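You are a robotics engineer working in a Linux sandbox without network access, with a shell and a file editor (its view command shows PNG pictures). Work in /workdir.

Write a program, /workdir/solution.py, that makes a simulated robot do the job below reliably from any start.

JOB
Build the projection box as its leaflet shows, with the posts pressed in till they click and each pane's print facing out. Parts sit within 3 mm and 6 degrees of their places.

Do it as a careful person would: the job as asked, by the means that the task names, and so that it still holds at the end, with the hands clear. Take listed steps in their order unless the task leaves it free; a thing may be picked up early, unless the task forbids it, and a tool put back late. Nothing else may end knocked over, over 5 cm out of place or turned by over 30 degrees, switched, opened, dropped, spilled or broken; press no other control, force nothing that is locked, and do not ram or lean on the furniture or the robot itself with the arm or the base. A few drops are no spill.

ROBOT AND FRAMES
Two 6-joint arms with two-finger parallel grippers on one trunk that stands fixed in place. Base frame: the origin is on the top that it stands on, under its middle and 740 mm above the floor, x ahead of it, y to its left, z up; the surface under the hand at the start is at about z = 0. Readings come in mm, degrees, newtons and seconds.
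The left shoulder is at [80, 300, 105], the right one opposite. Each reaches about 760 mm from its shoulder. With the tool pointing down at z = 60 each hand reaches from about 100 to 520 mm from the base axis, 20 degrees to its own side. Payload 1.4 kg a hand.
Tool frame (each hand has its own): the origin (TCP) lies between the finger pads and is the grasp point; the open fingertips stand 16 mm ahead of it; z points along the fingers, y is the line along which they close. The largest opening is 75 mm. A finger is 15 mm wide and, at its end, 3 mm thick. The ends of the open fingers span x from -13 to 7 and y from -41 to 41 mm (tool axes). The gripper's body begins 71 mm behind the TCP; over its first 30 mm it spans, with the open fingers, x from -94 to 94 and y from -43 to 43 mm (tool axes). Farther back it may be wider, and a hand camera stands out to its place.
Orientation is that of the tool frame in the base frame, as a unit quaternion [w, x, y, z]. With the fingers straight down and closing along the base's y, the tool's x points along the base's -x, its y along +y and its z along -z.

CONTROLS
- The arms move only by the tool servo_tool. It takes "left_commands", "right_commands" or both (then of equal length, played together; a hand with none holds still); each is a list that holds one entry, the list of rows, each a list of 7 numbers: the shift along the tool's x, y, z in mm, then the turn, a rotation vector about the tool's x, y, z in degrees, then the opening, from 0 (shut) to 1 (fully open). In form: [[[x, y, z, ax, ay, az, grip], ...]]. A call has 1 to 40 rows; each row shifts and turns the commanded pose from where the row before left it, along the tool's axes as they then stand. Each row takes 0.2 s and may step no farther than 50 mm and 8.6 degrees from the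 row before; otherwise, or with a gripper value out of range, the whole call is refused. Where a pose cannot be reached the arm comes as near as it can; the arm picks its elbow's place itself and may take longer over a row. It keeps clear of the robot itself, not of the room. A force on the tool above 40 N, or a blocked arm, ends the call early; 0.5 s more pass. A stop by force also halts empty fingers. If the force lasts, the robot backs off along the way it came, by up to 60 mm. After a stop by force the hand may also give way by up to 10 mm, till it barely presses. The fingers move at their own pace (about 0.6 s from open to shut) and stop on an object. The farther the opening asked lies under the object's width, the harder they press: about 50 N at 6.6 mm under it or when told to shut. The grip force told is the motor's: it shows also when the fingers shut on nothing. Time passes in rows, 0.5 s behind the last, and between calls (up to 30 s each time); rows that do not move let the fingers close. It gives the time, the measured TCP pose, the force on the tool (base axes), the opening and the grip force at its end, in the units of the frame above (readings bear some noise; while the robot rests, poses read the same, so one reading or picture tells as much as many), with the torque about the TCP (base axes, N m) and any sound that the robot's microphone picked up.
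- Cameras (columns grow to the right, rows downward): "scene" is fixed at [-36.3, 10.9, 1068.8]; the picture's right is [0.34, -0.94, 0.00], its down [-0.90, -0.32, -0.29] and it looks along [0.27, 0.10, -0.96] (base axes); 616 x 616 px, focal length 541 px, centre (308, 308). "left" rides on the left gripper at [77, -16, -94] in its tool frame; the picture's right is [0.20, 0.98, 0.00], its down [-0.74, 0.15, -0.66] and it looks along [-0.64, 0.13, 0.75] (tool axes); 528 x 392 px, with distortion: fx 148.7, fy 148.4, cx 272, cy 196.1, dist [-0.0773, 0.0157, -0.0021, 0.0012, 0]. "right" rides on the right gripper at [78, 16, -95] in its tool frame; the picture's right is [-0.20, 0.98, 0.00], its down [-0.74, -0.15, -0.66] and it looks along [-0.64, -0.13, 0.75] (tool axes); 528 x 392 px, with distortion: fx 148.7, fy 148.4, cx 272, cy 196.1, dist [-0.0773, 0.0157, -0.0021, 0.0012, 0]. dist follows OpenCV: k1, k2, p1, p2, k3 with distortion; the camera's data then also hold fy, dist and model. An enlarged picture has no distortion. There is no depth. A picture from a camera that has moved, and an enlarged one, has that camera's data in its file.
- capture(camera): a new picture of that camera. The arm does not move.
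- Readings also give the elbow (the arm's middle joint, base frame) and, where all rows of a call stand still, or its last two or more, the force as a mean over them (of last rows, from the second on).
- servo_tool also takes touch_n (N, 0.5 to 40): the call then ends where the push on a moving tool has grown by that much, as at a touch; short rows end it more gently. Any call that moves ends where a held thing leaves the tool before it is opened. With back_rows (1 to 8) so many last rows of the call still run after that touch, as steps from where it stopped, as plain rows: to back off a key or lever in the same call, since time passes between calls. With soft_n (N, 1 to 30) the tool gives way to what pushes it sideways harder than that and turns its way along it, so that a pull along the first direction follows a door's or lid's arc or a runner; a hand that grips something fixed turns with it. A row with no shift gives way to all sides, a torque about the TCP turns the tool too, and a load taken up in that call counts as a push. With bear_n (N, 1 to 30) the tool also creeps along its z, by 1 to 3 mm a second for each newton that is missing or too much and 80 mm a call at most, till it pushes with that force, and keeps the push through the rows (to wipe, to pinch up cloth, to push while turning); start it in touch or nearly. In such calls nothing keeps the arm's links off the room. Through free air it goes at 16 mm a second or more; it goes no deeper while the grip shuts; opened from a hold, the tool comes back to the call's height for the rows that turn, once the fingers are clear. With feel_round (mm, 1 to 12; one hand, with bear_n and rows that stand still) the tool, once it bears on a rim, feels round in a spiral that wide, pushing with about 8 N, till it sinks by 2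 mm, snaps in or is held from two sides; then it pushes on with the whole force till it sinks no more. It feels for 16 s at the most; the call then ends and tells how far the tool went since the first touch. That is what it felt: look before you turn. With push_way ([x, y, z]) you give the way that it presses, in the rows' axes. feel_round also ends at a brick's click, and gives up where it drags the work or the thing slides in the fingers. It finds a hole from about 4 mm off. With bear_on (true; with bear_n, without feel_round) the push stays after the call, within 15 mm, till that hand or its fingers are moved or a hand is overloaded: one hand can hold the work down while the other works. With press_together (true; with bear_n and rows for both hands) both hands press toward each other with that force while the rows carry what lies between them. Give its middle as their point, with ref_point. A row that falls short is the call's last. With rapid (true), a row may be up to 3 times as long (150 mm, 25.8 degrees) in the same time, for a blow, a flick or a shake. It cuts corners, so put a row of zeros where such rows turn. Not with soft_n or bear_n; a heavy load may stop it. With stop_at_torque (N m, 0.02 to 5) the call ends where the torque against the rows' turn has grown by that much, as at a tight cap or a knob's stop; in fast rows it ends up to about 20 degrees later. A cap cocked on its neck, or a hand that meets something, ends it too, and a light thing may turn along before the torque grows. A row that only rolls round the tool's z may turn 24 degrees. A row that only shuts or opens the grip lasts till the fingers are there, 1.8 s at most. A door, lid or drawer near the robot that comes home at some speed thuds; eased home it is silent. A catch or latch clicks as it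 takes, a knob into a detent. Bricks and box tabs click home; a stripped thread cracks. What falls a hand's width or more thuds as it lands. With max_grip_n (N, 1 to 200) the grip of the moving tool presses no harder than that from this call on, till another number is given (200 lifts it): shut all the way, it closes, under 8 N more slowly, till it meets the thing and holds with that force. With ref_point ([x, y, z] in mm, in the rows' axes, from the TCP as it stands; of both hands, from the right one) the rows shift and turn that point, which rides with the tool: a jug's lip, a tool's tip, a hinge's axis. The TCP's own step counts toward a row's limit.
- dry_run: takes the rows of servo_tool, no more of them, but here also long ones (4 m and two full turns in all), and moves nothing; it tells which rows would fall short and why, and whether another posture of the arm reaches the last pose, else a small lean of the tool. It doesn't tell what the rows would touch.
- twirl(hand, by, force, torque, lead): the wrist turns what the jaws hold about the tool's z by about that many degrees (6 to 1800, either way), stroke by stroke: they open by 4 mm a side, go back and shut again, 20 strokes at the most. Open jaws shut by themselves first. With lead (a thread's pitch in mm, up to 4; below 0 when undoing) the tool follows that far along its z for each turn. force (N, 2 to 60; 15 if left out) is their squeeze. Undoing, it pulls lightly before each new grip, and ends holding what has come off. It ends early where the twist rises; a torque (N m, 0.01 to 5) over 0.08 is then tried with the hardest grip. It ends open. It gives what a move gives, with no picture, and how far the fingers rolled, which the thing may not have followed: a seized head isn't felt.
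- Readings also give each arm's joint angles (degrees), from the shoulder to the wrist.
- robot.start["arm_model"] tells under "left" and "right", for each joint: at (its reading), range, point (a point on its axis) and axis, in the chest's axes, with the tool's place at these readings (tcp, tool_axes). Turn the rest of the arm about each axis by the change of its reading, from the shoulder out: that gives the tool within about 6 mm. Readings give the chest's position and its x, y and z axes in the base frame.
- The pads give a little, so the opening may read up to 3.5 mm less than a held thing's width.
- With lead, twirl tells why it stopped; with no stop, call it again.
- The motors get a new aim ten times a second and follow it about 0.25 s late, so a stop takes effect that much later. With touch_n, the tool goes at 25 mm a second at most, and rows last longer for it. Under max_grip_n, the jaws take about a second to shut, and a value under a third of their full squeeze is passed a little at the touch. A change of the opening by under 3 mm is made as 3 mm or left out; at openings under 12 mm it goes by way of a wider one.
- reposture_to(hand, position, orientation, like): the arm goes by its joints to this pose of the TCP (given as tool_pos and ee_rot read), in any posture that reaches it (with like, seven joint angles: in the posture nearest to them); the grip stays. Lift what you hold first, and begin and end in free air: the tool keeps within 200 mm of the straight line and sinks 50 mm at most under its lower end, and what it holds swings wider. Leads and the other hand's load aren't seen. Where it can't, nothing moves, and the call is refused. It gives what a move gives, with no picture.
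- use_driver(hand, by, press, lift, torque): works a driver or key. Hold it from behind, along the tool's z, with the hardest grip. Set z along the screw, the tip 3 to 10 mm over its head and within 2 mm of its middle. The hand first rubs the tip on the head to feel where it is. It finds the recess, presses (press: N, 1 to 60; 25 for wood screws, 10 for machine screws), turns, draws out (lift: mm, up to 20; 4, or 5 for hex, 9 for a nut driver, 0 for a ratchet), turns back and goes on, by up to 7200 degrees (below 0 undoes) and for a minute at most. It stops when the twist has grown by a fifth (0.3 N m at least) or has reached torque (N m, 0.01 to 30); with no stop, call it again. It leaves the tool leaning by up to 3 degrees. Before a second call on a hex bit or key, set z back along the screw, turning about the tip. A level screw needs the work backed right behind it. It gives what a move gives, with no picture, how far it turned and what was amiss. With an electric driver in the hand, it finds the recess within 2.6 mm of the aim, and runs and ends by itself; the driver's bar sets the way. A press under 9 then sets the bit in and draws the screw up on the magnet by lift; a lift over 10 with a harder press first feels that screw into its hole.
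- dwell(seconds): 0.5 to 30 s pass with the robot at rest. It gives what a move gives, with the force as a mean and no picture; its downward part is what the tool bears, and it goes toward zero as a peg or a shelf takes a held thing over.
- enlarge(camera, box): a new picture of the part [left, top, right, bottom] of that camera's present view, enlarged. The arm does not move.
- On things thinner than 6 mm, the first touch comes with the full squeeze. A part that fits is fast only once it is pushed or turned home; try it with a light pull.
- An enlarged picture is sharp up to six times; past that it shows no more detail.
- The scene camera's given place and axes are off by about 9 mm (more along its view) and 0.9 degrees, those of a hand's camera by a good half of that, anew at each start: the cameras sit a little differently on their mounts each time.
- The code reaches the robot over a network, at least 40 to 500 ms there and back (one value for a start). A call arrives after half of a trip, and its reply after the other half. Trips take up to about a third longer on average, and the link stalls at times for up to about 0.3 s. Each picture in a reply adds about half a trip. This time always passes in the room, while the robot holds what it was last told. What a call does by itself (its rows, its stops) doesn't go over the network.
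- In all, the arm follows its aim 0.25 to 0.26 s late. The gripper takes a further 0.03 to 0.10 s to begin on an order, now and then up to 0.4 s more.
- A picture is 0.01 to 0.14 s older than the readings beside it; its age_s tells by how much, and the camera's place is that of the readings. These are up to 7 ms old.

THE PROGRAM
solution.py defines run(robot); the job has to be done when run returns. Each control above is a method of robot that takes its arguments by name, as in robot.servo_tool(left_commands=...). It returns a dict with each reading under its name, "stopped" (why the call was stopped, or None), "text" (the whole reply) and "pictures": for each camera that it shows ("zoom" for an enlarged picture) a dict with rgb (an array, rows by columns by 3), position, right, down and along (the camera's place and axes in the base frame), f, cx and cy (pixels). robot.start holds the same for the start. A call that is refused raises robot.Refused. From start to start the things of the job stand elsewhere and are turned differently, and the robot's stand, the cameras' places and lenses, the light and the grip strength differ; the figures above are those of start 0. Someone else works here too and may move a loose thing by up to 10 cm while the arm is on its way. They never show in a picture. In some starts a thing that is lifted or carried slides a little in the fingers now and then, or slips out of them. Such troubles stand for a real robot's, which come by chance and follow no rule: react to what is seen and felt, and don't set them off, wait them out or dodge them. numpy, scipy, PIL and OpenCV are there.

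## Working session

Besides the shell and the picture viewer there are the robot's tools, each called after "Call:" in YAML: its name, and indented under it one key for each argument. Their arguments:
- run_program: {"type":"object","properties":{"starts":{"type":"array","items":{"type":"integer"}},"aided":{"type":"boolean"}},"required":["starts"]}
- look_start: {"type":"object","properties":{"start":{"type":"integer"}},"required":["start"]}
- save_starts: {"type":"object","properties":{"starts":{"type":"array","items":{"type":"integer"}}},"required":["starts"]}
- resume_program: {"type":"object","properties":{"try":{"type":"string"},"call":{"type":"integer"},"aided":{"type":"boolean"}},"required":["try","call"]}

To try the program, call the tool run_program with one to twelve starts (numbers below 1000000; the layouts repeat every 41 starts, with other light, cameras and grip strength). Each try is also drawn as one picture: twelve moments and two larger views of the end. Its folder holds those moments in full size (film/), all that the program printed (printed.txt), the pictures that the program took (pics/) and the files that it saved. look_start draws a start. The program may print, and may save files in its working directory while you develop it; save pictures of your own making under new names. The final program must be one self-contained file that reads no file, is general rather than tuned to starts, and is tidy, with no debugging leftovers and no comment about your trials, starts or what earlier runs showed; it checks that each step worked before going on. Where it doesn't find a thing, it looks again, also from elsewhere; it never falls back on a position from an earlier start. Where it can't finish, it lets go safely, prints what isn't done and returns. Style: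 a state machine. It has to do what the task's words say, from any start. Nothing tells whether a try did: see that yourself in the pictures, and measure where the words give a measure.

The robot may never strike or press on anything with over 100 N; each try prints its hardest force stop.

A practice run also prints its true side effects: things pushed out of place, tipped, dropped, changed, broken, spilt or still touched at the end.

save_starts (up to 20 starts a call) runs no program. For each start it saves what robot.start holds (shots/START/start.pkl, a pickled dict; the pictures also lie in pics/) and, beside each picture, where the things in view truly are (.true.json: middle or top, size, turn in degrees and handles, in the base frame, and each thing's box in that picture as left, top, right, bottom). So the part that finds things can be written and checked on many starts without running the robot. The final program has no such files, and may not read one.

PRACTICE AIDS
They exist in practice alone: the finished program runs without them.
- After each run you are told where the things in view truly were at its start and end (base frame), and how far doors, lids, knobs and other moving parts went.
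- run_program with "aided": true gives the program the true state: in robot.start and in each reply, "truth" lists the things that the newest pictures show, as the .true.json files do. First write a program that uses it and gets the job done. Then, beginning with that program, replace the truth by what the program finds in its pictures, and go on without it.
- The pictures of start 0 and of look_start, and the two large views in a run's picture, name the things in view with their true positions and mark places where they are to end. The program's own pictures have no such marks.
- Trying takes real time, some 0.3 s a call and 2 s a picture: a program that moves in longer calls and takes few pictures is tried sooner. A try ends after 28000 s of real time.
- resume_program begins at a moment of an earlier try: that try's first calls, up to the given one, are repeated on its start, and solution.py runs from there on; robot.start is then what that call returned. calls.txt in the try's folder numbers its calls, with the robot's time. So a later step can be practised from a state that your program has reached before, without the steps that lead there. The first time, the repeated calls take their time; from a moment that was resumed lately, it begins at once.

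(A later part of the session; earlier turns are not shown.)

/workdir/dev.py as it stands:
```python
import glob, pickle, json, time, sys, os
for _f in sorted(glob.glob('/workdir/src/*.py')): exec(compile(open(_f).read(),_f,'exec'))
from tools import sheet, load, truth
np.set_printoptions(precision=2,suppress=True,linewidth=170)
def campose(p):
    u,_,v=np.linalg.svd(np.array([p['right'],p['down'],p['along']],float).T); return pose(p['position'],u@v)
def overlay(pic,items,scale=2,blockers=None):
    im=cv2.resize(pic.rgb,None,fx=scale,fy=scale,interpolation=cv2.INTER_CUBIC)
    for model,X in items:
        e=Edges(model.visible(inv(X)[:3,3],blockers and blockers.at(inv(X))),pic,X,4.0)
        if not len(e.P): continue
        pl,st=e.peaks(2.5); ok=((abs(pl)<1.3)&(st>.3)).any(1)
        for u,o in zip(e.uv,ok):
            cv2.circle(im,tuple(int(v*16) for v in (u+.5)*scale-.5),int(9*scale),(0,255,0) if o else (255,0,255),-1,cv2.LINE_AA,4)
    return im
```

```bash
cd /workdir; wc -l src/*.py dev.py tmp/plantest.py; cat src/a_geometry.py src/b_vision.py
```

```text
  184 src/a_geometry.py
  275 src/b_vision.py
  167 src/c_kinematics.py
  186 src/d_arm.py
  133 src/e_space.py
  142 src/f_shapes.py
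  204 src/g_cell.py
  148 src/h_plan.py
   15 dev.py
   36 tmp/plantest.py
 1490 total
import itertools

import cv2
import numpy as np
from scipy.optimize import least_squares
from scipy.spatial.transform import Rotation

# ----------------------------------------------------------------------------- rigid motions
# Poses are 4 x 4 matrices in mm; a twist is a shift (mm) and a rotation vector (degrees).

EX, EY, EZ = np.eye(3)
DEG = np.pi / 180
DOWN = np.diag([-1.0, 1.0, -1.0])


def rot(v):
    return Rotation.from_rotvec(np.asarray(v, float) * DEG).as_matrix()


def rotvec(R):
    return Rotation.from_matrix(R).as_rotvec() / DEG


def about(axis, angle):
    """Rotation (or stack of rotations) about the coordinate axis 0, 1 or 2."""
    angle = np.asarray(angle, float) * DEG
    i, j = (axis + 1) % 3, (axis + 2) % 3
    R = np.zeros(angle.shape + (3, 3))
    R[..., axis, axis] = 1
    R[..., i, i] = R[..., j, j] = np.cos(angle)
    R[..., j, i] = np.sin(angle)
    R[..., i, j] = -np.sin(angle)
    return R


def pose(p=(0, 0, 0), R=np.eye(3)):
    p, R = np.asarray(p, float), np.asarray(R, float)
    T = np.zeros(np.broadcast_shapes(p.shape[:-1], R.shape[:-2]) + (4, 4))
    T[..., :3, :3], T[..., :3, 3], T[..., 3, 3] = R, p, 1
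    return T


def flat(x, y, z, yaw):
    return pose((x, y, z), about(2, yaw))


def inv(T):
    R = np.swapaxes(T[..., :3, :3], -1, -2)
    return pose(-(R @ T[..., :3, 3:])[..., 0], R)


def apply(T, X):
    return np.asarray(X, float) @ np.swapaxes(T[..., :3, :3], -1, -2) + (T[..., None, :3, 3] if T.ndim > 2 else T[:3, 3])


def step(twist):
    twist = np.asarray(twist, float)
    return pose(twist[..., :3], rot(twist[..., 3:]))


def twist(T):
    return np.concatenate([T[..., :3, 3], rotvec(T[..., :3, :3])], -1)


def offset(A, B):
    """Shift and turn from A to B, in the axes that both are given in."""
    return np.r_[B[:3, 3] - A[:3, 3], rotvec(B[:3, :3] @ A[:3, :3].T)]


def moved(T, shift=(0, 0, 0), turn=(0, 0, 0)):
    return pose(T[..., :3, 3] + shift, rot(turn) @ T[..., :3, :3])


def raised(T, height):
    return moved(T, (0, 0, height))


def between(A, B, n):
    """n poses on the straight way from A to B, B included."""
    d = offset(A, B) * (np.arange(1, n + 1) / n)[:, None]
    return pose(A[:3, 3] + d[:, :3], rot(d[:, 3:]) @ A[:3, :3])


def adjoint(T):
    """Carries a small twist in T's own frame over to the frame that T is given in."""
    R, A = T[:3, :3], np.zeros((6, 6))
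    A[:3, :3] = A[3:, 3:] = R
    A[:3, 3:] = np.cross(T[:3, 3], R.T).T * DEG
    return A


def spread(*sigmas):
    """Covariance of a twist from six standard deviations, or from one for shifts and one for turns."""
    return np.diag(np.square(np.repeat(sigmas, 6 // len(sigmas)).astype(float)))


def carry(cov, T):
    A = adjoint(T)
    return A @ cov @ A.T


def fuse(A, cov_a, B, cov_b):
    """Two estimates of a pose made one."""
    gain = cov_a @ np.linalg.inv(cov_a + cov_b)
    return A @ step(gain @ twist(inv(A) @ B)), cov_a - gain @ cov_a


def wrap(angle, period=360):
    return (angle + period / 2) % period - period / 2


def yaw_of(T):
    return np.arctan2(T[1, 0] - T[0, 1], T[0, 0] + T[1, 1]) / DEG


def tilt_of(T):
    return np.arccos(np.clip(T[2, 2], -1, 1)) / DEG


def norm(v):
    return np.linalg.norm(v, axis=-1)


def unit(v):
    return v / np.maximum(norm(v), 1e-9)[..., None]


class Boxes:
    """A set of oriented boxes."""

    def __init__(self, frames=(), halves=()):
        self.frames = np.array(frames, float).reshape(-1, 4, 4)
        self.halves = np.array(halves, float).reshape(-1, 3)

    @staticmethod
    def spanning(*corners):
        lo, hi = np.array(corners, float).reshape(-1, 2, 3).transpose(1, 0, 2)
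        return Boxes(pose((lo + hi) / 2), abs(hi - lo) / 2)

    def __add__(self, other):
        return Boxes(np.r_[self.frames, other.frames], np.r_[self.halves, other.halves])

    def at(self, T):
        return Boxes(T @ self.frames, self.halves)

    def grown(self, margin):
        return Boxes(self.frames, np.maximum(self.halves + margin, 0.01))

    def corners(self):
        signs = np.array(list(itertools.product((-1, 1), repeat=3)))
        return apply(self.frames, signs * self.halves[:, None]).reshape(-1, 3)

    def skin(self, pitch):
        """Points on the boxes' faces, at most pitch apart."""
        points = []
        for frame, half in zip(self.frames, self.halves):
            axes = [np.linspace(-h, h, int(np.ceil(2 * h / pitch)) + 1) for h in half]
            grid = np.stack(np.meshgrid(*axes), -1).reshape(-1, 3)
            points.append(apply(frame, grid[(abs(grid) > half - 1e-6).any(1)]))
        return np.concatenate(points)

    def distance(self, X):
        """Signed distance of each point to the nearest box."""
        X = np.asarray(X, np.float32)
        best = np.full(X.shape[:-1], 999, np.float32)
        for frame, half in zip(self.frames.astype(np.float32), self.halves.astype(np.float32)):
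            d = abs((X - frame[:3, 3]) @ frame[:3, :3]) - half
            out = np.maximum(d, 0)
            outside = np.sqrt(out[..., 0] ** 2 + out[..., 1] ** 2 + out[..., 2] ** 2)
            inside = np.minimum(np.maximum(np.maximum(d[..., 0], d[..., 1]), d[..., 2]), 0)
            best = np.minimum(best, outside + inside)
        return best

    def hit(self, eye, X, near, far):
        """Which of the rays from the eye through X meet a box between these fractions of the way."""
        if not len(self.frames):
            return np.zeros(len(X), bool)
        back = inv(self.frames)
        origin = apply(back, eye[None])
        ray = apply(back, X) - origin
        ray[abs(ray) < 1e-9] = 1e-9
        a, b = (-self.halves[:, None] - origin) / ray, (self.halves[:, None] - origin) / ray
        enter, leave = np.minimum(a, b).max(-1), np.maximum(a, b).min(-1)
        return (np.maximum(enter, near) < np.minimum(leave, far)).any(0)


# ----------------------------------------------------------------------------- pictures and edge models

# An edge's kind: weights on log red, green and blue that come out near 1 for "inside less outside".
DARK, BRIGHT, ORANGE, GREEN, BLUE, YELLOW, PALE_GREEN, PALE_BLUE, PALE_YELLOW, CREASE, STROKE = range(11)
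GREY = np.ones(3) / 3
EDGE_WEIGHTS = np.array([-GREY / 0.25, GREY / 0.15, [3.3, -2.0, -1.3], [-3.3, 4.0, -0.7], [-3.3, 0, 3.3], [1.7, 1.7, -3.4],
                         [-6, 9, -3], [-8, 0, 8], [3.5, 3.5, -7], GREY / 0.10, GREY / 0.15], np.float32)
GAMMA = 1.5
RANDOM = np.random.default_rng(0)


class Picture:
    """A picture without lens distortion."""

    def __init__(self, data):
        self.f = np.array([data["f"], data.get("fy", data["f"])], float)
        self.centre = np.array([data["cx"], data["cy"]]) - 0.5
        self.rgb = np.ascontiguousarray(data["rgb"])
        if data.get("dist") is not None:
            K = np.array([[self.f[0], 0, self.centre[0]], [0, self.f[1], self.centre[1]], [0, 0, 1]])
            self.rgb = cv2.undistort(self.rgb, K, np.array(data["dist"], float))
        self.size = np.array(self.rgb.shape[1::-1])
        self.blurred = {}

    def log(self, sigma):
        if sigma not in self.blurred:
            self.blurred[sigma] = np.log(cv2.GaussianBlur(self.rgb.astype(np.float32), (0, 0), sigma) + 18)
        return self.blurred[sigma]

    def project(self, X):
        return self.centre + self.f * X[..., :2] / np.maximum(X[..., 2:], 1)

    def rays(self, uv):
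        uv = np.asarray(uv, float)
        return unit(np.concatenate([(uv - self.centre) / self.f, np.ones(uv.shape[:-1] + (1,))], -1))

    def holds(self, uv, margin):
        return ((uv > margin) & (uv < self.size - 1 - margin)).all(-1)

    def read(self, uv, sigma):
        grid = uv.astype(np.float32).reshape(-1, uv.shape[-2], 2)
        return cv2.remap(self.log(sigma), grid, None, cv2.INTER_LINEAR, borderMode=cv2.BORDER_REPLICATE).reshape(uv.shape[:-1] + (3,))


class Model:
    """The edges by which a thing is recognised, as points a millimetre apart, and the solids that hide them."""

    def __init__(self):
        self.rows = np.zeros((0, 17))
        self.opaque = Boxes()
        self.rounds = []

    @staticmethod
    def _rows(P, tangent, inward, faces, kind, crease):
        return np.column_stack([P] + [np.broadcast_to(v, P.shape) for v in (tangent, inward, *faces)]
                               + [np.full(len(P), kind), np.full(len(P), crease)])

    @staticmethod
    def _line(a, b, inward, faces, kind, crease):
        a, b = np.array(a, float), np.array(b, float)
        n = max(int(norm(b - a)), 2)
        return Model._rows(a + (np.arange(1, n) / n)[:, None] * (b - a), unit(b - a), inward, faces, kind, crease)

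    def line(self, a, b, inward, kind, face=(0, 0, 0)):
        """A mark on a face; one without a face shows from both sides."""
        self.rows = np.r_[self.rows, self._line(a, b, inward, (face, face), kind, kind)]

    def outline(self, corners, kind, face=(0, 0, 0), trim=0.0):
        corners = np.array(corners, float)
        for a, b in zip(corners, np.roll(corners, -1, 0)):
            along = unit(b - a)
            inward = corners.mean(0) - a
            self.line(a + trim * along, b - trim * along, unit(inward - inward @ along * along), kind, face)

    def rectangle(self, x, y, z, kind, face=(0, 0, 0), trim=0.0):
        self.outline([(x[0], y[0], z), (x[1], y[0], z), (x[1], y[1], z), (x[0], y[1], z)], kind, face, trim)

    def circle(self, centre, radius, kind, face=(0, 0, 0), wall=0, crease=None):
        """A circle round z; with a wall, the rim of a cylinder; a negative wall puts the inside outside."""
        angle = np.linspace(0, 2 * np.pi, int(2 * np.pi * radius), endpoint=False)
        out = np.column_stack([np.cos(angle), np.sin(angle), 0 * angle])
        inward = -out - face if wall > 0 else out if wall < 0 else -out
        rows = self._rows(centre + radius * out, np.cross(EZ, out), inward, (face, out if wall > 0 else face),
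                          kind, kind if crease is None else crease)
        self.rows = np.r_[self.rows, rows]

    def edge(self, a, b, faces, kind, crease=CREASE):
        """A solid's edge between two faces: of that kind against the background, a crease where both faces show."""
        self.rows = np.r_[self.rows, self._line(a, b, -np.add(*faces), faces, kind, crease)]

    def box(self, lo, hi, kind, crease=CREASE, skip=lambda a, b: False, opaque=True):
        ends = np.array([lo, hi], float)
        for axis, i, j in itertools.product(range(3), (0, 1), (0, 1)):
            u, v = (axis + 1) % 3, (axis + 2) % 3
            a, b = ends.copy()
            a[u] = b[u] = ends[i, u]
            a[v] = b[v] = ends[j, v]
            if not skip(a, b):
                self.edge(a, b, ((2 * i - 1) * np.eye(3)[u], (2 * j - 1) * np.eye(3)[v]), kind, crease)
        if opaque:
            self.opaque += Boxes.spanning(lo, hi)

    def cylinder(self, x, y, z, radius, kind):
        """The wall of a cylinder along z."""
        self.rounds.append((np.array([x, y, 0.0]), z, radius, kind))
        half = (radius * np.cos(np.pi / 8), radius * np.sin(np.pi / 8), (z[1] - z[0]) / 2)
        self.opaque += Boxes([flat(x, y, np.mean(z), a) for a in (0, 45, 90, 135)], [half] * 4)

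    def join(self, other, T):
        """Adds another model that stands upright at T."""
        turned = (other.rows[:, 3:15].reshape(-1, 4, 3) @ T[:3, :3].T).reshape(-1, 12)
        self.rows = np.r_[self.rows, np.column_stack([apply(T, other.rows[:, :3]), turned, other.rows[:, 15:]])]
        self.rounds += [(apply(T, centre), *rest) for centre, *rest in other.rounds]
        self.opaque += other.opaque.at(T)

    def visible(self, eye, blockers=None):
        """Points, tangents, inward directions and kinds of the edges that show from the eye."""
        rows = [self.rows]
        for centre, z, radius, kind in self.rounds:
            away = (eye - centre) * (1, 1, 0)
            if norm(away) > 1.05 * radius:
                for side in (-1, 1):
                    out = about(2, side * np.arccos(radius / norm(away)) / DEG) @ unit(away)
                    foot = centre + radius * out
                    rows.append(self._line(foot + z[0] * EZ, foot + z[1] * EZ, -out, (unit(away), -unit(away)), kind, CREASE))
        rows = np.concatenate(rows)
        sight = unit(eye - rows[:, :3])
        facing = np.column_stack([(rows[:, k:k + 3] * sight).sum(1) for k in (9, 12)])
        marks = (rows[:, 9:12] == rows[:, 12:15]).all(1)
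        kinds = np.where(facing.min(1) > 0, rows[:, 16], rows[:, 15]).astype(int)
        keep = ((facing.max(1) > 0.03) | ~rows[:, 9:15].any(1)) & (kinds >= 0)
        rows, kinds, marks = rows[keep], kinds[keep], marks[keep]
        P, solid = rows[:, :3], self.opaque.grown(-0.15)
        beyond = P - 0.6 * unit(rows[:, 6:9])
        kinds[~marks & solid.hit(eye, beyond, 1.0, 9.0) & (kinds != DARK)] = CREASE
        keep = ~solid.hit(eye, P, 0.0, 0.995)
        if blockers is not None:
            keep &= ~blockers.hit(eye, P, 0.0, 0.99)
        return P[keep], rows[keep, 3:6], rows[keep, 6:9], kinds[keep]


class Edges:
    """A model's visible edges in one picture, thinned to a given spacing in pixels."""

    def __init__(self, visible, picture, X, spacing, margin=3):
        P, tangent, inward, kinds = visible
        centre = apply(X, P)
        uv = picture.project(centre)
        along = picture.project(apply(X, P + tangent)) - uv
        inside = picture.holds(uv, margin) & (centre[:, 2] > 15)
        count = np.floor(np.cumsum(np.minimum(norm(along), spacing) * inside) / spacing)
        keep = np.diff(count, prepend=0) > 0
        normal = unit(along[keep] @ np.array([[0, 1], [-1, 0]]))
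        toward = picture.project(apply(X, P[keep] + inward[keep])) - uv[keep]
        self.normal = normal * np.where((normal * toward).sum(1) < 0, -1, 1)[:, None]
        self.P, self.uv, self.kinds, self.picture = P[keep], uv[keep], kinds[keep], picture

    def strengths(self, X, sigma):
        """How strongly the blurred picture shows each edge, for a stack of poses."""
        uv = self.picture.project(apply(X, self.P))
        gap = self.normal * (1.0 + sigma)
        jump = ((self.picture.read(uv + gap, sigma) - self.picture.read(uv - gap, sigma)) * EDGE_WEIGHTS[self.kinds]).sum(-1)
        jump = np.where(self.kinds == CREASE, 0.5 * abs(jump), jump) * (self.kinds != STROKE)
        return np.tanh(jump) * self.picture.holds(uv, 0)

    def peaks(self, reach):
        """Offsets along the normal and strengths of the three best edges in the picture near each point."""
        s = np.arange(-reach - 3, reach + 3.1, 0.5)
        side = self.normal @ np.array([[0, 1], [-1, 0]])
        line = self.uv[:, None] + s[:, None] * self.normal[:, None]
        colour = sum(self.picture.read(line + k * side[:, None], 0.7) for k in (-1.5, 0, 1.5)) / 3
        level = (colour * EDGE_WEIGHTS[self.kinds][:, None]).sum(-1)
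        jump = level[:, 7:-3] - level[:, 3:-7]
        jump = np.where((self.kinds == CREASE)[:, None], abs(jump), jump)
        dip = np.minimum(level[:, 10:], level[:, :-10]) * 0.5 + (level[:, 10:] + level[:, :-10]) * 0.25 - level[:, 5:-5]
        response = np.where((self.kinds == STROKE)[:, None], dip, jump)
        a, b, c = response[:, :-2], response[:, 1:-1], response[:, 2:]
        height = np.where((b > a) & (b >= c) & (b > 0.25), b, 0)
        best = np.argsort(-np.tanh(height) * (1 - 0.5 * abs(s[6:-6]) / reach), 1)[:, :3]
        strengths = np.tanh(np.take_along_axis(height, best, 1))
        # The exact place comes from plain brightness, since the logarithm shifts an edge toward its darker side.
        rows, near = np.arange(len(best))[:, None, None], best[..., None] + np.arange(2, 11)
        light = np.exp(GAMMA * colour)
        rise = light[rows, near + 2] - light[rows, near - 2]
        slope = (rise * rise[:, :, 4:5]).sum(-1)
        slope = np.where((self.kinds == STROKE)[:, None, None], np.pad(response, ((0, 0), (5, 5)))[rows, near], slope)
        k = 2 + slope[..., 2:7].argmax(-1)[..., None]
        a, b, c = (np.take_along_axis(slope, k + d, -1)[..., 0] for d in (-1, 0, 1))
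        return s[best + 2 + k[..., 0]] + 0.25 * np.clip((c - a) / np.maximum(2 * b - a - c, 1e-6), -1, 1), strengths

    def errors(self, X):
        """How far each point has moved along its normal at pose X, and how that changes with a twist."""
        C = apply(X, self.P)
        n = self.normal * self.picture.f
        slope = np.column_stack([n, -(n * C[:, :2]).sum(1) / C[:, 2]]) / C[:, 2:] @ X[:3, :3]
        moved_by = ((self.picture.project(C) - self.uv) * self.normal).sum(1)
        return moved_by, np.column_stack([slope, np.cross(self.P, slope) * DEG])


class Fit:
    """A pose in the camera's frame, its covariance, the number of edge points in view and the share of them found."""

    def __init__(self, X, cov, count, share, doubt):
        self.X, self.cov, self.count, self.share, self.doubt = X, cov, count, share, doubt
        self.score = share * min(count / 60, 1) ** 0.5 - 0.004 * doubt

    def error(self):
        """The covariance with what the edges' residuals do not tell: above all, distance is less sure."""
        ray = np.r_[inv(self.X)[:3, 3], 0, 0, 0]
        return 3 * self.cov + spread(0.2, 0.25) + np.outer(ray, ray) * 0.007 ** 2


def refine(model, pictures, X, prior, cov, blockers, reaches):
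    """Pulls the model's edges onto the pictures' edges."""
    pull = np.linalg.inv(cov)
    information, count, share = pull, 0, 0.0
    for reach in reaches:
        visible = model.visible(inv(X)[:3, 3], blockers and blockers.at(inv(X)))
        sets = [e for e in (Edges(visible, p, X, 4.0 if reach < 5 else 6.0) for p in pictures) if len(e.P)]
        if not sets:
            return Fit(X, cov, 0, 0.0, 0.0)
        places, strengths = (np.concatenate(v) for v in zip(*(e.peaks(reach) for e in sets)))
        for sigma in np.maximum(reach * np.array([0.55, 0.4, 0.3, 0.25]), 0.7):
            moved_by, J = (np.concatenate(v) for v in zip(*(e.errors(X) for e in sets)))
            gaps = places - moved_by[:, None]
            votes = strengths ** 2 * np.exp(-0.5 * (gaps / sigma) ** 2)
            total = votes.sum(1)
            gap = (votes * gaps).sum(1) / np.maximum(total, 1e-9)
            weight = total / (total + 0.15) / max(1.2, 0.6 * sigma) ** 2
            information = pull + J.T @ (J * weight[:, None])
            X = X @ step(np.linalg.solve(information, J.T @ (weight * gap) - pull @ twist(inv(prior) @ X)))
        count, share = len(gap), float(((abs(gaps) < 1.3) & (strengths > 0.3)).any(1).mean())
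    away = twist(inv(prior) @ X)
    return Fit(X, np.linalg.inv(information), count, share, away @ pull @ away)


def search(model, picture, prior, cov, blockers, keep, tries):
    """The few most promising poses round a prior, by sampling ever closer round the best so far."""
    edges = Edges(model.visible(inv(prior)[:3, 3], blockers and blockers.at(inv(prior))), picture, prior, 4.0, -40)
    if len(edges.P) < 8:
        return []
    pick = np.linspace(0, len(edges.P) - 1, min(len(edges.P), 110)).astype(int)
    edges.P, edges.uv, edges.normal, edges.kinds = edges.P[pick], edges.uv[pick], edges.normal[pick], edges.kinds[pick]
    root = np.linalg.cholesky(cov)
    J = edges.errors(prior)[1] @ root
    effects, axes = np.linalg.eigh(J.T @ J / len(J))
    effects = np.sqrt(np.maximum(effects, 1e-9))
    if effects[-1] < 1.5:
        return [(1.0, prior)]
    seeds, scale = np.zeros((1, 6)), np.full(6, 1.2)
    for sigma in [s for s in (9, 5, 3) if s < 0.5 * effects[-1]] + [1.5]:
        z = np.r_[seeds, seeds[RANDOM.integers(len(seeds), size=tries)] + (RANDOM.normal(size=(tries, 6)) * scale) @ axes.T]
        scores = edges.strengths(prior @ step(z @ root.T), sigma).mean(1) - 0.004 * (z ** 2).sum(1)
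        order = np.argsort(-scores)[:tries // 25]
        seeds, scores, scale = z[order], scores[order], np.minimum(0.6 * sigma / effects, 0.6)
    chosen = []
    for k, seed in enumerate(seeds):
        if len(chosen) < keep and all(norm((seed - seeds[c]) @ axes * effects) > 3 for c in chosen):
            chosen.append(k)
    return [(scores[k], prior @ step(root @ seeds[k])) for k in chosen]


def fit(model, pictures, priors, cov, blockers=None, keep=3, tries=1200):
    """The best fit near any of the priors; the first picture is the widest. All poses are in the camera's frame."""
    starts = [(score, X, prior) for prior in priors for score, X in search(model, pictures[0], prior, cov, blockers, keep, tries)]
    starts = sorted(starts, key=lambda s: -s[0])[:keep + len(priors) // 3]
    if len(priors) == 1:
        starts.append((0.0, priors[0], priors[0]))
    rough = [(refine(model, pictures[:1], X, prior, cov, blockers, (7, 4, 2.5)), prior) for _, X, prior in starts]
    if not rough:
        return Fit(priors[0], cov, 0, 0.0, 0.0)
    best, prior = max(rough, key=lambda r: r[0].score)
    return refine(model, pictures, best.X, prior, cov, blockers, (5, 3, 2.5) if len(pictures) > 1 else (2.5,))
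```

```bash
cd /workdir; cat src/c_kinematics.py src/d_arm.py
```

```text
# ----------------------------------------------------------------------------- the arms' kinematics

SIDES = {"left": 1, "right": -1}
LIMITS = np.array([[-148, 173], [-88, 118], [2, 175], [-88, 88], [2, 178], [-118, 118]], float)
UPPER_ARM, FOREARM, WRIST, HAND = np.array([[0, 0, 264], [245, 0, 60], [0, 0, -74], [44, 0, 166.3]])
SHOULDER = 20 * EX


def foot_of(side):
    return np.array([60.0, 300.0 * side, 105.0])


def chain(side, q, stretch=np.zeros(4)):
    """The tool's pose and the places of shoulder, elbow, wrist and the wrist's centre, for (a stack of) joint angles."""
    def link(R, v, more=0.0):
        return (R @ v) * (1 + np.asarray(more)[..., None] / norm(v))

    q = np.moveaxis(np.asarray(q, float), -1, 0)
    stretch = np.moveaxis(stretch, -1, 0)
    R1 = about(2, -side * q[0])
    R4 = R1 @ about(1, q[1] + q[2] + q[3] - 180)
    R = R4 @ about(0, side * (q[4] - 90)) @ about(2, side * q[5]) @ DOWN
    shoulder = foot_of(side) + link(R1, SHOULDER)
    elbow = shoulder + link(R1 @ about(1, q[1]), UPPER_ARM, stretch[0])
    wrist = elbow + link(R1 @ about(1, q[1] + q[2] - 90), FOREARM, stretch[1])
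    centre = wrist + link(R4, WRIST, stretch[2])
    return pose(centre + link(R, HAND, stretch[3]), R), np.stack([shoulder, elbow, wrist, centre], -2)


def forward(side, q):
    return chain(side, q)[0]


def inverse(side, T):
    """Joint angles with the elbow up for (a stack of) tool poses; NaN where out of reach."""
    R = T[..., :3, :3]
    centre = T[..., :3, 3] - R @ HAND - foot_of(side)
    swing = np.arctan2(centre[..., 1], centre[..., 0]) / DEG
    M = about(2, -swing) @ R @ DOWN
    sway = np.arcsin(np.clip(-M[..., 1, 2], -1, 1)) / DEG
    pitch = np.arctan2(M[..., 0, 2], M[..., 2, 2])
    roll = np.arctan2(M[..., 1, 0], M[..., 1, 1]) / DEG
    x = norm(centre[..., :2]) - SHOULDER[0] - WRIST[2] * np.sin(pitch)
    z = centre[..., 2] - WRIST[2] * np.cos(pitch)
    a, b = norm(UPPER_ARM), norm(FOREARM)
    cosine = (x * x + z * z - a * a - b * b) / (2 * a * b)
    bend = np.arccos(np.where(abs(cosine) <= 1, cosine, np.nan))
    lean = (np.arctan2(x, z) - np.arctan2(b * np.sin(bend), a + b * cosine)) / DEG
    elbow = (bend + np.arctan2(FOREARM[2], FOREARM[0])) / DEG
    return np.stack([-side * swing, lean, elbow, wrap(pitch / DEG - lean - elbow + 180), 90 + side * sway, side * roll], -1)


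def room(q):
    """Degrees to the nearest joint limit."""
    return np.nan_to_num(np.minimum(q - LIMITS[:, 0], LIMITS[:, 1] - q).min(-1), nan=-999)


def jacobian(side, q):
    """The tool's twist, in its own frame, per degree of each joint."""
    return twist(inv(forward(side, q)) @ forward(side, q + 0.01 * np.eye(6))).T / 0.01


def gravity(side, q):
    """The torques (N m) that the arm's own weight puts on its joints, roughly."""
    T, points = chain(side, q)
    shoulder, elbow, wrist, centre = np.moveaxis(points, -2, 0)
    masses = [((shoulder + elbow) / 2, 1.3), ((elbow + wrist) / 2, 1.0), ((wrist + centre) / 2, 0.4),
              (centre + T[..., :3, :3] @ (10, 0, 60), 0.9)]
    across = about(2, -side * q[..., 0])[..., 1]
    axes = [(shoulder, across, 0), (elbow, across, 1), (wrist, across, 2),
            (centre, side * np.cross(across, unit(wrist - centre)), 3), (centre, -side * T[..., :3, 2], 3)]
    torques = [sum((np.cross(c - p, -0.00981 * m * EZ) * axis).sum(-1) for c, m in masses[k:]) for p, axis, k in axes]
    return np.stack([0 * torques[0]] + torques, -1)


class Calibration:
    """Learns from sightings of the base where the hands and their cameras truly are for given readings."""

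    # Per arm: joint zeros, sag per N m, backlash, gear error, the foot's pose, the camera's mount, link lengths.
    MEAN = np.r_[np.zeros(6), 0, 0.08, 0.08, 0.35, 0.5, 0.3, -0.17, -0.06, -0.02, -0.03, -0.06, -0.07, np.zeros(22)]
    SIGMA = np.r_[2.5, 1.5, 1.5, 3.5, 2.5, 4.0, 0.01, 0.06, 0.12, 0.15, 0.4, 0.6, np.full(6, 0.05), np.full(6, 0.3),
                  2, 2, 2, 0.4, 0.8, 0.5, 4, 4, 8, 0.4, 0.4, 0.4, 1.5, 1.5, 1.0, 1.0]
    N = len(MEAN)

    def __init__(self, mounts):
        self.mounts = mounts
        self.values = {side: self.MEAN.copy() for side in mounts}
        self.covs = {side: np.diag(self.SIGMA ** 2) for side in mounts}
        self.sightings = []
        self.places = []

    def tool(self, side, q, push=0.0, values=None):
        """The true tool pose for readings q; push is the way in which each motor last drove."""
        v = self.values[side] if values is None else values
        q = np.asarray(q, float)
        true = q + v[..., :6] + v[..., 6:12] * gravity(side, q) + v[..., 12:18] * push \
            + v[..., 18:24] * (q - (0, 0, 90, 45, 90, 0)) / 60
        foot = pose(foot_of(side))
        return foot @ step(v[..., 24:30]) @ inv(foot) @ chain(side, true, v[..., 36:])[0]

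    def mount(self, side, values=None):
        return self.mounts[side] @ step((self.values[side] if values is None else values)[..., 30:36])

    def readings(self, side, T, push=0.0, rounds=3):
        """The readings at which the tool is truly at T."""
        wanted = inverse(side, T)
        q = wanted - self.values[side][:6]
        for _ in range(rounds):
            good = np.isfinite(q).all(-1, keepdims=True)
            q = np.where(good, q + wanted - inverse(side, self.tool(side, np.where(good, q, 90.0), push)), np.nan)
        return q

    def _cameras(self, side, q, push):
        """The camera's poses, and their twists per parameter."""
        values = self.values[side] + np.r_[np.zeros((1, self.N)), np.diag(self.SIGMA) * 1e-3]
        C = self.tool(side, q[:, None], push[:, None], values) @ self.mount(side, values)
        J = twist((inv(C[:, :1]) @ C[:, 1:]).reshape(-1, 4, 4)).reshape(len(q), self.N, 6)
        return C[:, 0], np.swapaxes(J, 1, 2) / (self.SIGMA * 1e-3)

    def doubt(self, side, q):
        """Covariance of the camera's pose, in its own frame."""
        J = self._cameras(side, q[None], np.zeros((1, 6)))[1][0]
        return J @ self.covs[side] @ J.T + carry(spread(0.8, 0.25), inv(self.mounts[side]))

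    def new_place(self, B):
        """The base stands somewhere new from here on."""
        self.places.append(np.array([B[0, 3], B[1, 3], yaw_of(B)]))

    def base(self):
        x, y, yaw = self.places[-1]
        return flat(x, y, 0, yaw)

    def learn(self, side, q, push, found):
        """Adds a fit of the base and solves for both arms and all places of the base together."""
        self.sightings.append((side, q, push, found.X, found.cov, len(self.places) - 1))
        first = {s: k * self.N for k, s in enumerate(self.values)}
        size = 2 * self.N + 3 * len(self.places)
        for _ in range(4):
            H, g = np.eye(size) * 1e-6, np.zeros(size)
            for s, k in first.items():
                own = slice(k, k + self.N)
                H[own, own] += np.diag(self.SIGMA ** -2.0)
                g[own] += (self.MEAN - self.values[s]) / self.SIGMA ** 2
                mine = [m for m in self.sightings if m[0] == s]
                cameras = zip(*self._cameras(s, *(np.array([m[i] for m in mine]) for i in (1, 2)))) if mine else ()
                for (_, _, _, X, cov, place), (C, JC) in zip(mine, cameras):
                    x, y, yaw = self.places[place]
                    B = flat(x, y, 0, yaw)
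                    error = twist(inv(B) @ C @ X)
                    J = np.zeros((6, size))
                    J[:, own] = -adjoint(inv(X)) @ JC
                    column = 2 * self.N + 3 * place
                    J[:3, column:column + 2], J[5, column + 2] = B[:2, :3].T, 1
                    W = np.linalg.inv(cov + carry(spread(0.5, 0.12), inv(self.mounts[s] @ X)))
                    W /= 1 + error @ W @ error / 40 * (len(mine) > 3)
                    H += J.T @ W @ J
                    g += J.T @ W @ error
            cov = np.linalg.inv(H)
            change = cov @ g
            for s, k in first.items():
                self.values[s] = self.values[s] + change[k:k + self.N]
                self.covs[s] = cov[k:k + self.N, k:k + self.N]
            self.places = list(np.array(self.places) + change[2 * self.N:].reshape(-1, 3))
            if abs(change).max() < 0.05:
                break


# ----------------------------------------------------------------------------- driving an arm

FRICTION_LAG = np.array([0.37, 0.85, 0.92, 0.90, 0.70, 0.60])
STIFFNESS = np.array([80, 80, 80, 10, 10, 10]) * DEG
OPENING = 75.0


class Trouble(Exception):
    """A step did not go as it should."""


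def camera_pose(data):
    u, _, v = np.linalg.svd(np.array([data["right"], data["down"], data["along"]], float).T)
    return pose(data["position"], u @ v)


def read_pose(reply, name):
    w, x, y, z = reply[name + "_ee_rot"]
    return pose(reply[name + "_tool_pos"], Rotation.from_quat([x, y, z, w]).as_matrix())


def sinking(side, q, point):
    """How far a point of the tool's frame sinks (mm) per degree of each joint."""
    heights = forward(side, q[..., None, :] + np.r_[np.zeros((1, 6)), 0.01 * np.eye(6)])[..., 2, :]
    heights = (heights[..., :3] * point[..., None, :]).sum(-1) + heights[..., 3]
    return (heights[..., :1] - heights[..., 1:]) / 0.01


def pressing(side, q, point, force):
    """The aim at which the soft joints, held at q, push straight down at that point with that force."""
    rates = sinking(side, q, point)
    return q + rates * force / 1000 / DEG / STIFFNESS + np.tanh(rates) * FRICTION_LAG


class Arm:
    """One arm, driven joint by joint. q is what its motors read, aim what they were last told."""

    def __init__(self, robot, name, calibration):
        self.robot, self.name, self.side, self.calibration = robot, name, SIDES[name], calibration
        self.lens = robot.start["pictures"][name]
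        self.opening, self.push = OPENING, np.zeros(6)
        self.load = self.hold = self.grasp = None
        self.read(robot.start)
        self.aim = self.q.copy()

    def read(self, reply):
        """Takes the readings; the tool's pose refines the joint angles, which are rounded."""
        self.reply = reply
        q = np.array(reply[self.name + "_joint angles"], float)[[0, 1, 3, 4, 5, 6]]
        weight = np.repeat([20.0, 25.0], 3)
        A = np.r_[jacobian(self.side, q) * weight[:, None], np.eye(6) * 30]
        b = np.r_[twist(inv(forward(self.side, q)) @ read_pose(reply, self.name)) * weight, np.zeros(6)]
        self.q = q + np.linalg.lstsq(A, b, rcond=None)[0]
        self.width = reply[self.name + "_width"]
        self.force = np.array(reply.get(self.name + "_mean force", reply[self.name + "_ft_force"]), float)

    @property
    def tool(self):
        return self.calibration.tool(self.side, self.q, self.push)

    @property
    def mount(self):
        return self.calibration.mount(self.side)

    @property
    def camera(self):
        return self.tool @ self.mount

    def readings(self, T, push=0.0):
        return self.calibration.readings(self.side, T, push)

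    def rows(self, aims):
        rows, here = [], forward(self.side, self.aim)
        for goal in forward(self.side, np.array(aims)):
            d = offset(here, goal)
            for there in between(here, goal, int(max(norm(d[:3]) / 48, norm(d[3:]) / 8.3)) + 1):
                rows.append([float(v) for v in twist(inv(here) @ there)] + [float(self.opening / OPENING)])
                here = there
        return rows

    def drive(self, aims, **options):
        """Sends the motors through these aims, 0.2 s each."""
        if not np.isfinite(aims).all():
            raise Trouble("a pose is out of reach")
        aims = np.clip(aims, LIMITS[:, 0] + 0.3, LIMITS[:, 1] - 0.3)
        rows = self.rows(aims)
        for k in range(0, len(rows), 40):
            self.read(self.robot.servo_tool(**{self.name + "_commands": [rows[k:k + 40]]}, **options))
            reason = self.reply["stopped"] or (self.name + " hand out of reach" in self.reply["text"] and "a pose was not reached")
            if reason:
                self.anchor()
                raise Trouble(reason)
        self.aim = aims[-1]
        self.push = np.where(abs(self.aim - self.q) > 0.2, np.sign(self.aim - self.q), self.push)

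    def anchor(self):
        """Makes the present pose the commanded one, which a stop leaves unknown."""
        self.aim = self.q.copy()
        try:
            self.read(self.robot.reposture_to(hand=self.name, position=self.reply[self.name + "_tool_pos"],
                                              orientation=self.reply[self.name + "_ee_rot"]))
        except self.robot.Refused:
            pass

    def follow(self, path, relax=True, **options):
        """Leads each joint along a path by its friction's lag. Relaxed at the end, the arm does not creep."""
        aims, last = [], self.q
        lead = np.clip(self.aim - self.q, -1.6 * FRICTION_LAG, 1.6 * FRICTION_LAG)
        for q in path:
            way = np.sign(q - last) * (abs(q - last) > 0.15)
            lead = np.where((way != 0) & (way * lead < 0.5 * FRICTION_LAG), way * FRICTION_LAG, lead)
            last = np.where(way != 0, q, last)
            aims.append(q + lead)
        self.drive(aims + aims[-1:] + [path[-1] + 0.1 * lead] * (2 * relax), **options)
        if relax:
            self.push = np.sign(lead)

    def relax(self):
        self.drive([self.q + np.clip(self.aim - self.q, -0.25, 0.25)] * 2)

    def swing(self, corners, speed=1.0):
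        """Goes by straight lines of the joints through these postures, slowing down at each."""
        path, last = [], self.q
        for q in np.reshape(corners, (-1, 6)):
            tools = forward(self.side, np.linspace(last, q, 5))[:, :3, 3]
            rows = max(abs(q - last).max() / 6, norm(np.diff(tools, axis=0)).sum() / 35) / speed
            t = np.linspace(0, 1, int(1.25 * rows) + 4)[1:]
            path.extend(last + (q - last) * (0.4 * t + 0.3 * (1 - np.cos(np.pi * t)))[:, None])
            last = q
        self.follow(path)

    def glide(self, T, pace=6.0, relax=True, **options):
        """Moves the true tool straight to T, so many mm a row."""
        here = self.tool
        d = offset(here, T)
        path = self.readings(between(here, T, int(max(norm(d[:3]) / pace, norm(d[3:]) / (0.4 * pace))) + 1))
        self.follow(path, relax, **options)

    def settle(self, T, tolerance=1.5):
        """Takes out what friction has left of the way to T."""
        for _ in range(3):
            if norm(offset(self.tool, T)[:3]) < tolerance:
                break
            error, lag = self.readings(T, self.push) - self.q, self.aim - self.q
            lead = np.where(np.sign(error) * lag > 0.6 * FRICTION_LAG, np.clip(lag, -2, 2), np.sign(error) * 0.7 * FRICTION_LAG)
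            self.drive([self.q + np.where(abs(error) > 0.1, lead + 0.8 * error, np.clip(lag, -0.3, 0.3))] * 2)

    def stroke(self, end, length, correction):
        """Rises, then comes straight down to the tool pose 'end' with every joint under way, so that friction acts alike each time."""
        path = self.readings(between(raised(end, length), end, int(length / 4) + 1))
        travel = (path[-1] - path[0]) * len(path) / (len(path) - 1)
        way = np.where(abs(travel) > 0.3, np.sign(travel), (1, 1, 1, 1, -1, 1))
        path = np.r_[path[:1] - travel / len(path), path]
        path = path - 2.0 * way * (abs(travel) < 1.5) * np.clip(1 - np.arange(len(path)) / 3, 0, 1)[:, None] + correction
        top = path[0] - way * FRICTION_LAG
        self.drive(np.r_[[(self.aim + top) / 2, top, top], path + way * FRICTION_LAG, path[-1:] + way * FRICTION_LAG])

    def press(self, point, force):
        """Pushes straight down at a point of the tool's frame."""
        aim = pressing(self.side, self.q, point, force)
        self.drive(np.r_[np.linspace(self.aim, aim, 4)[1:], [aim, aim]])

    def fingers(self, opening):
        self.opening = opening
        self.drive([self.q + np.clip(self.aim - self.q, -0.25, 0.25)] * 4)

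    def shoot(self, points=None, margin=6):
        """A picture of the whole view, or one enlarged round these points of the camera's frame."""
        return shoot(self.robot, self.name, self.lens, points, margin)


def shoot(robot, camera, lens, points=None, margin=6):
    if points is not None:
        points = points[points[:, 2] > 0.35 * norm(points)]
    if points is None or not len(points):
        return Picture(robot.capture(camera=camera)["pictures"][camera])
    size = np.array(lens["rgb"].shape[1::-1])
    K = np.array([[lens["f"], 0, lens["cx"]], [0, lens.get("fy", lens["f"]), lens["cy"]], [0, 0, 1]], float)
    uv = cv2.projectPoints(np.ascontiguousarray(points), np.zeros(3), np.zeros(3), K, np.array(lens.get("dist", np.zeros(5)), float))[0][:, 0]
    lo, hi = np.clip(uv.min(0) - margin, 0, size), np.clip(uv.max(0) + margin, 0, size)
    half = size * np.clip(((hi - lo) / size).max(), 1 / 6, 1) / 2
    middle = np.clip((lo + hi) / 2, half, size - half)
    box = [int(round(v)) for v in np.r_[middle - half, middle + half]]
    return Picture(robot.enlarge(camera=camera, box=box)["pictures"]["zoom"])
```

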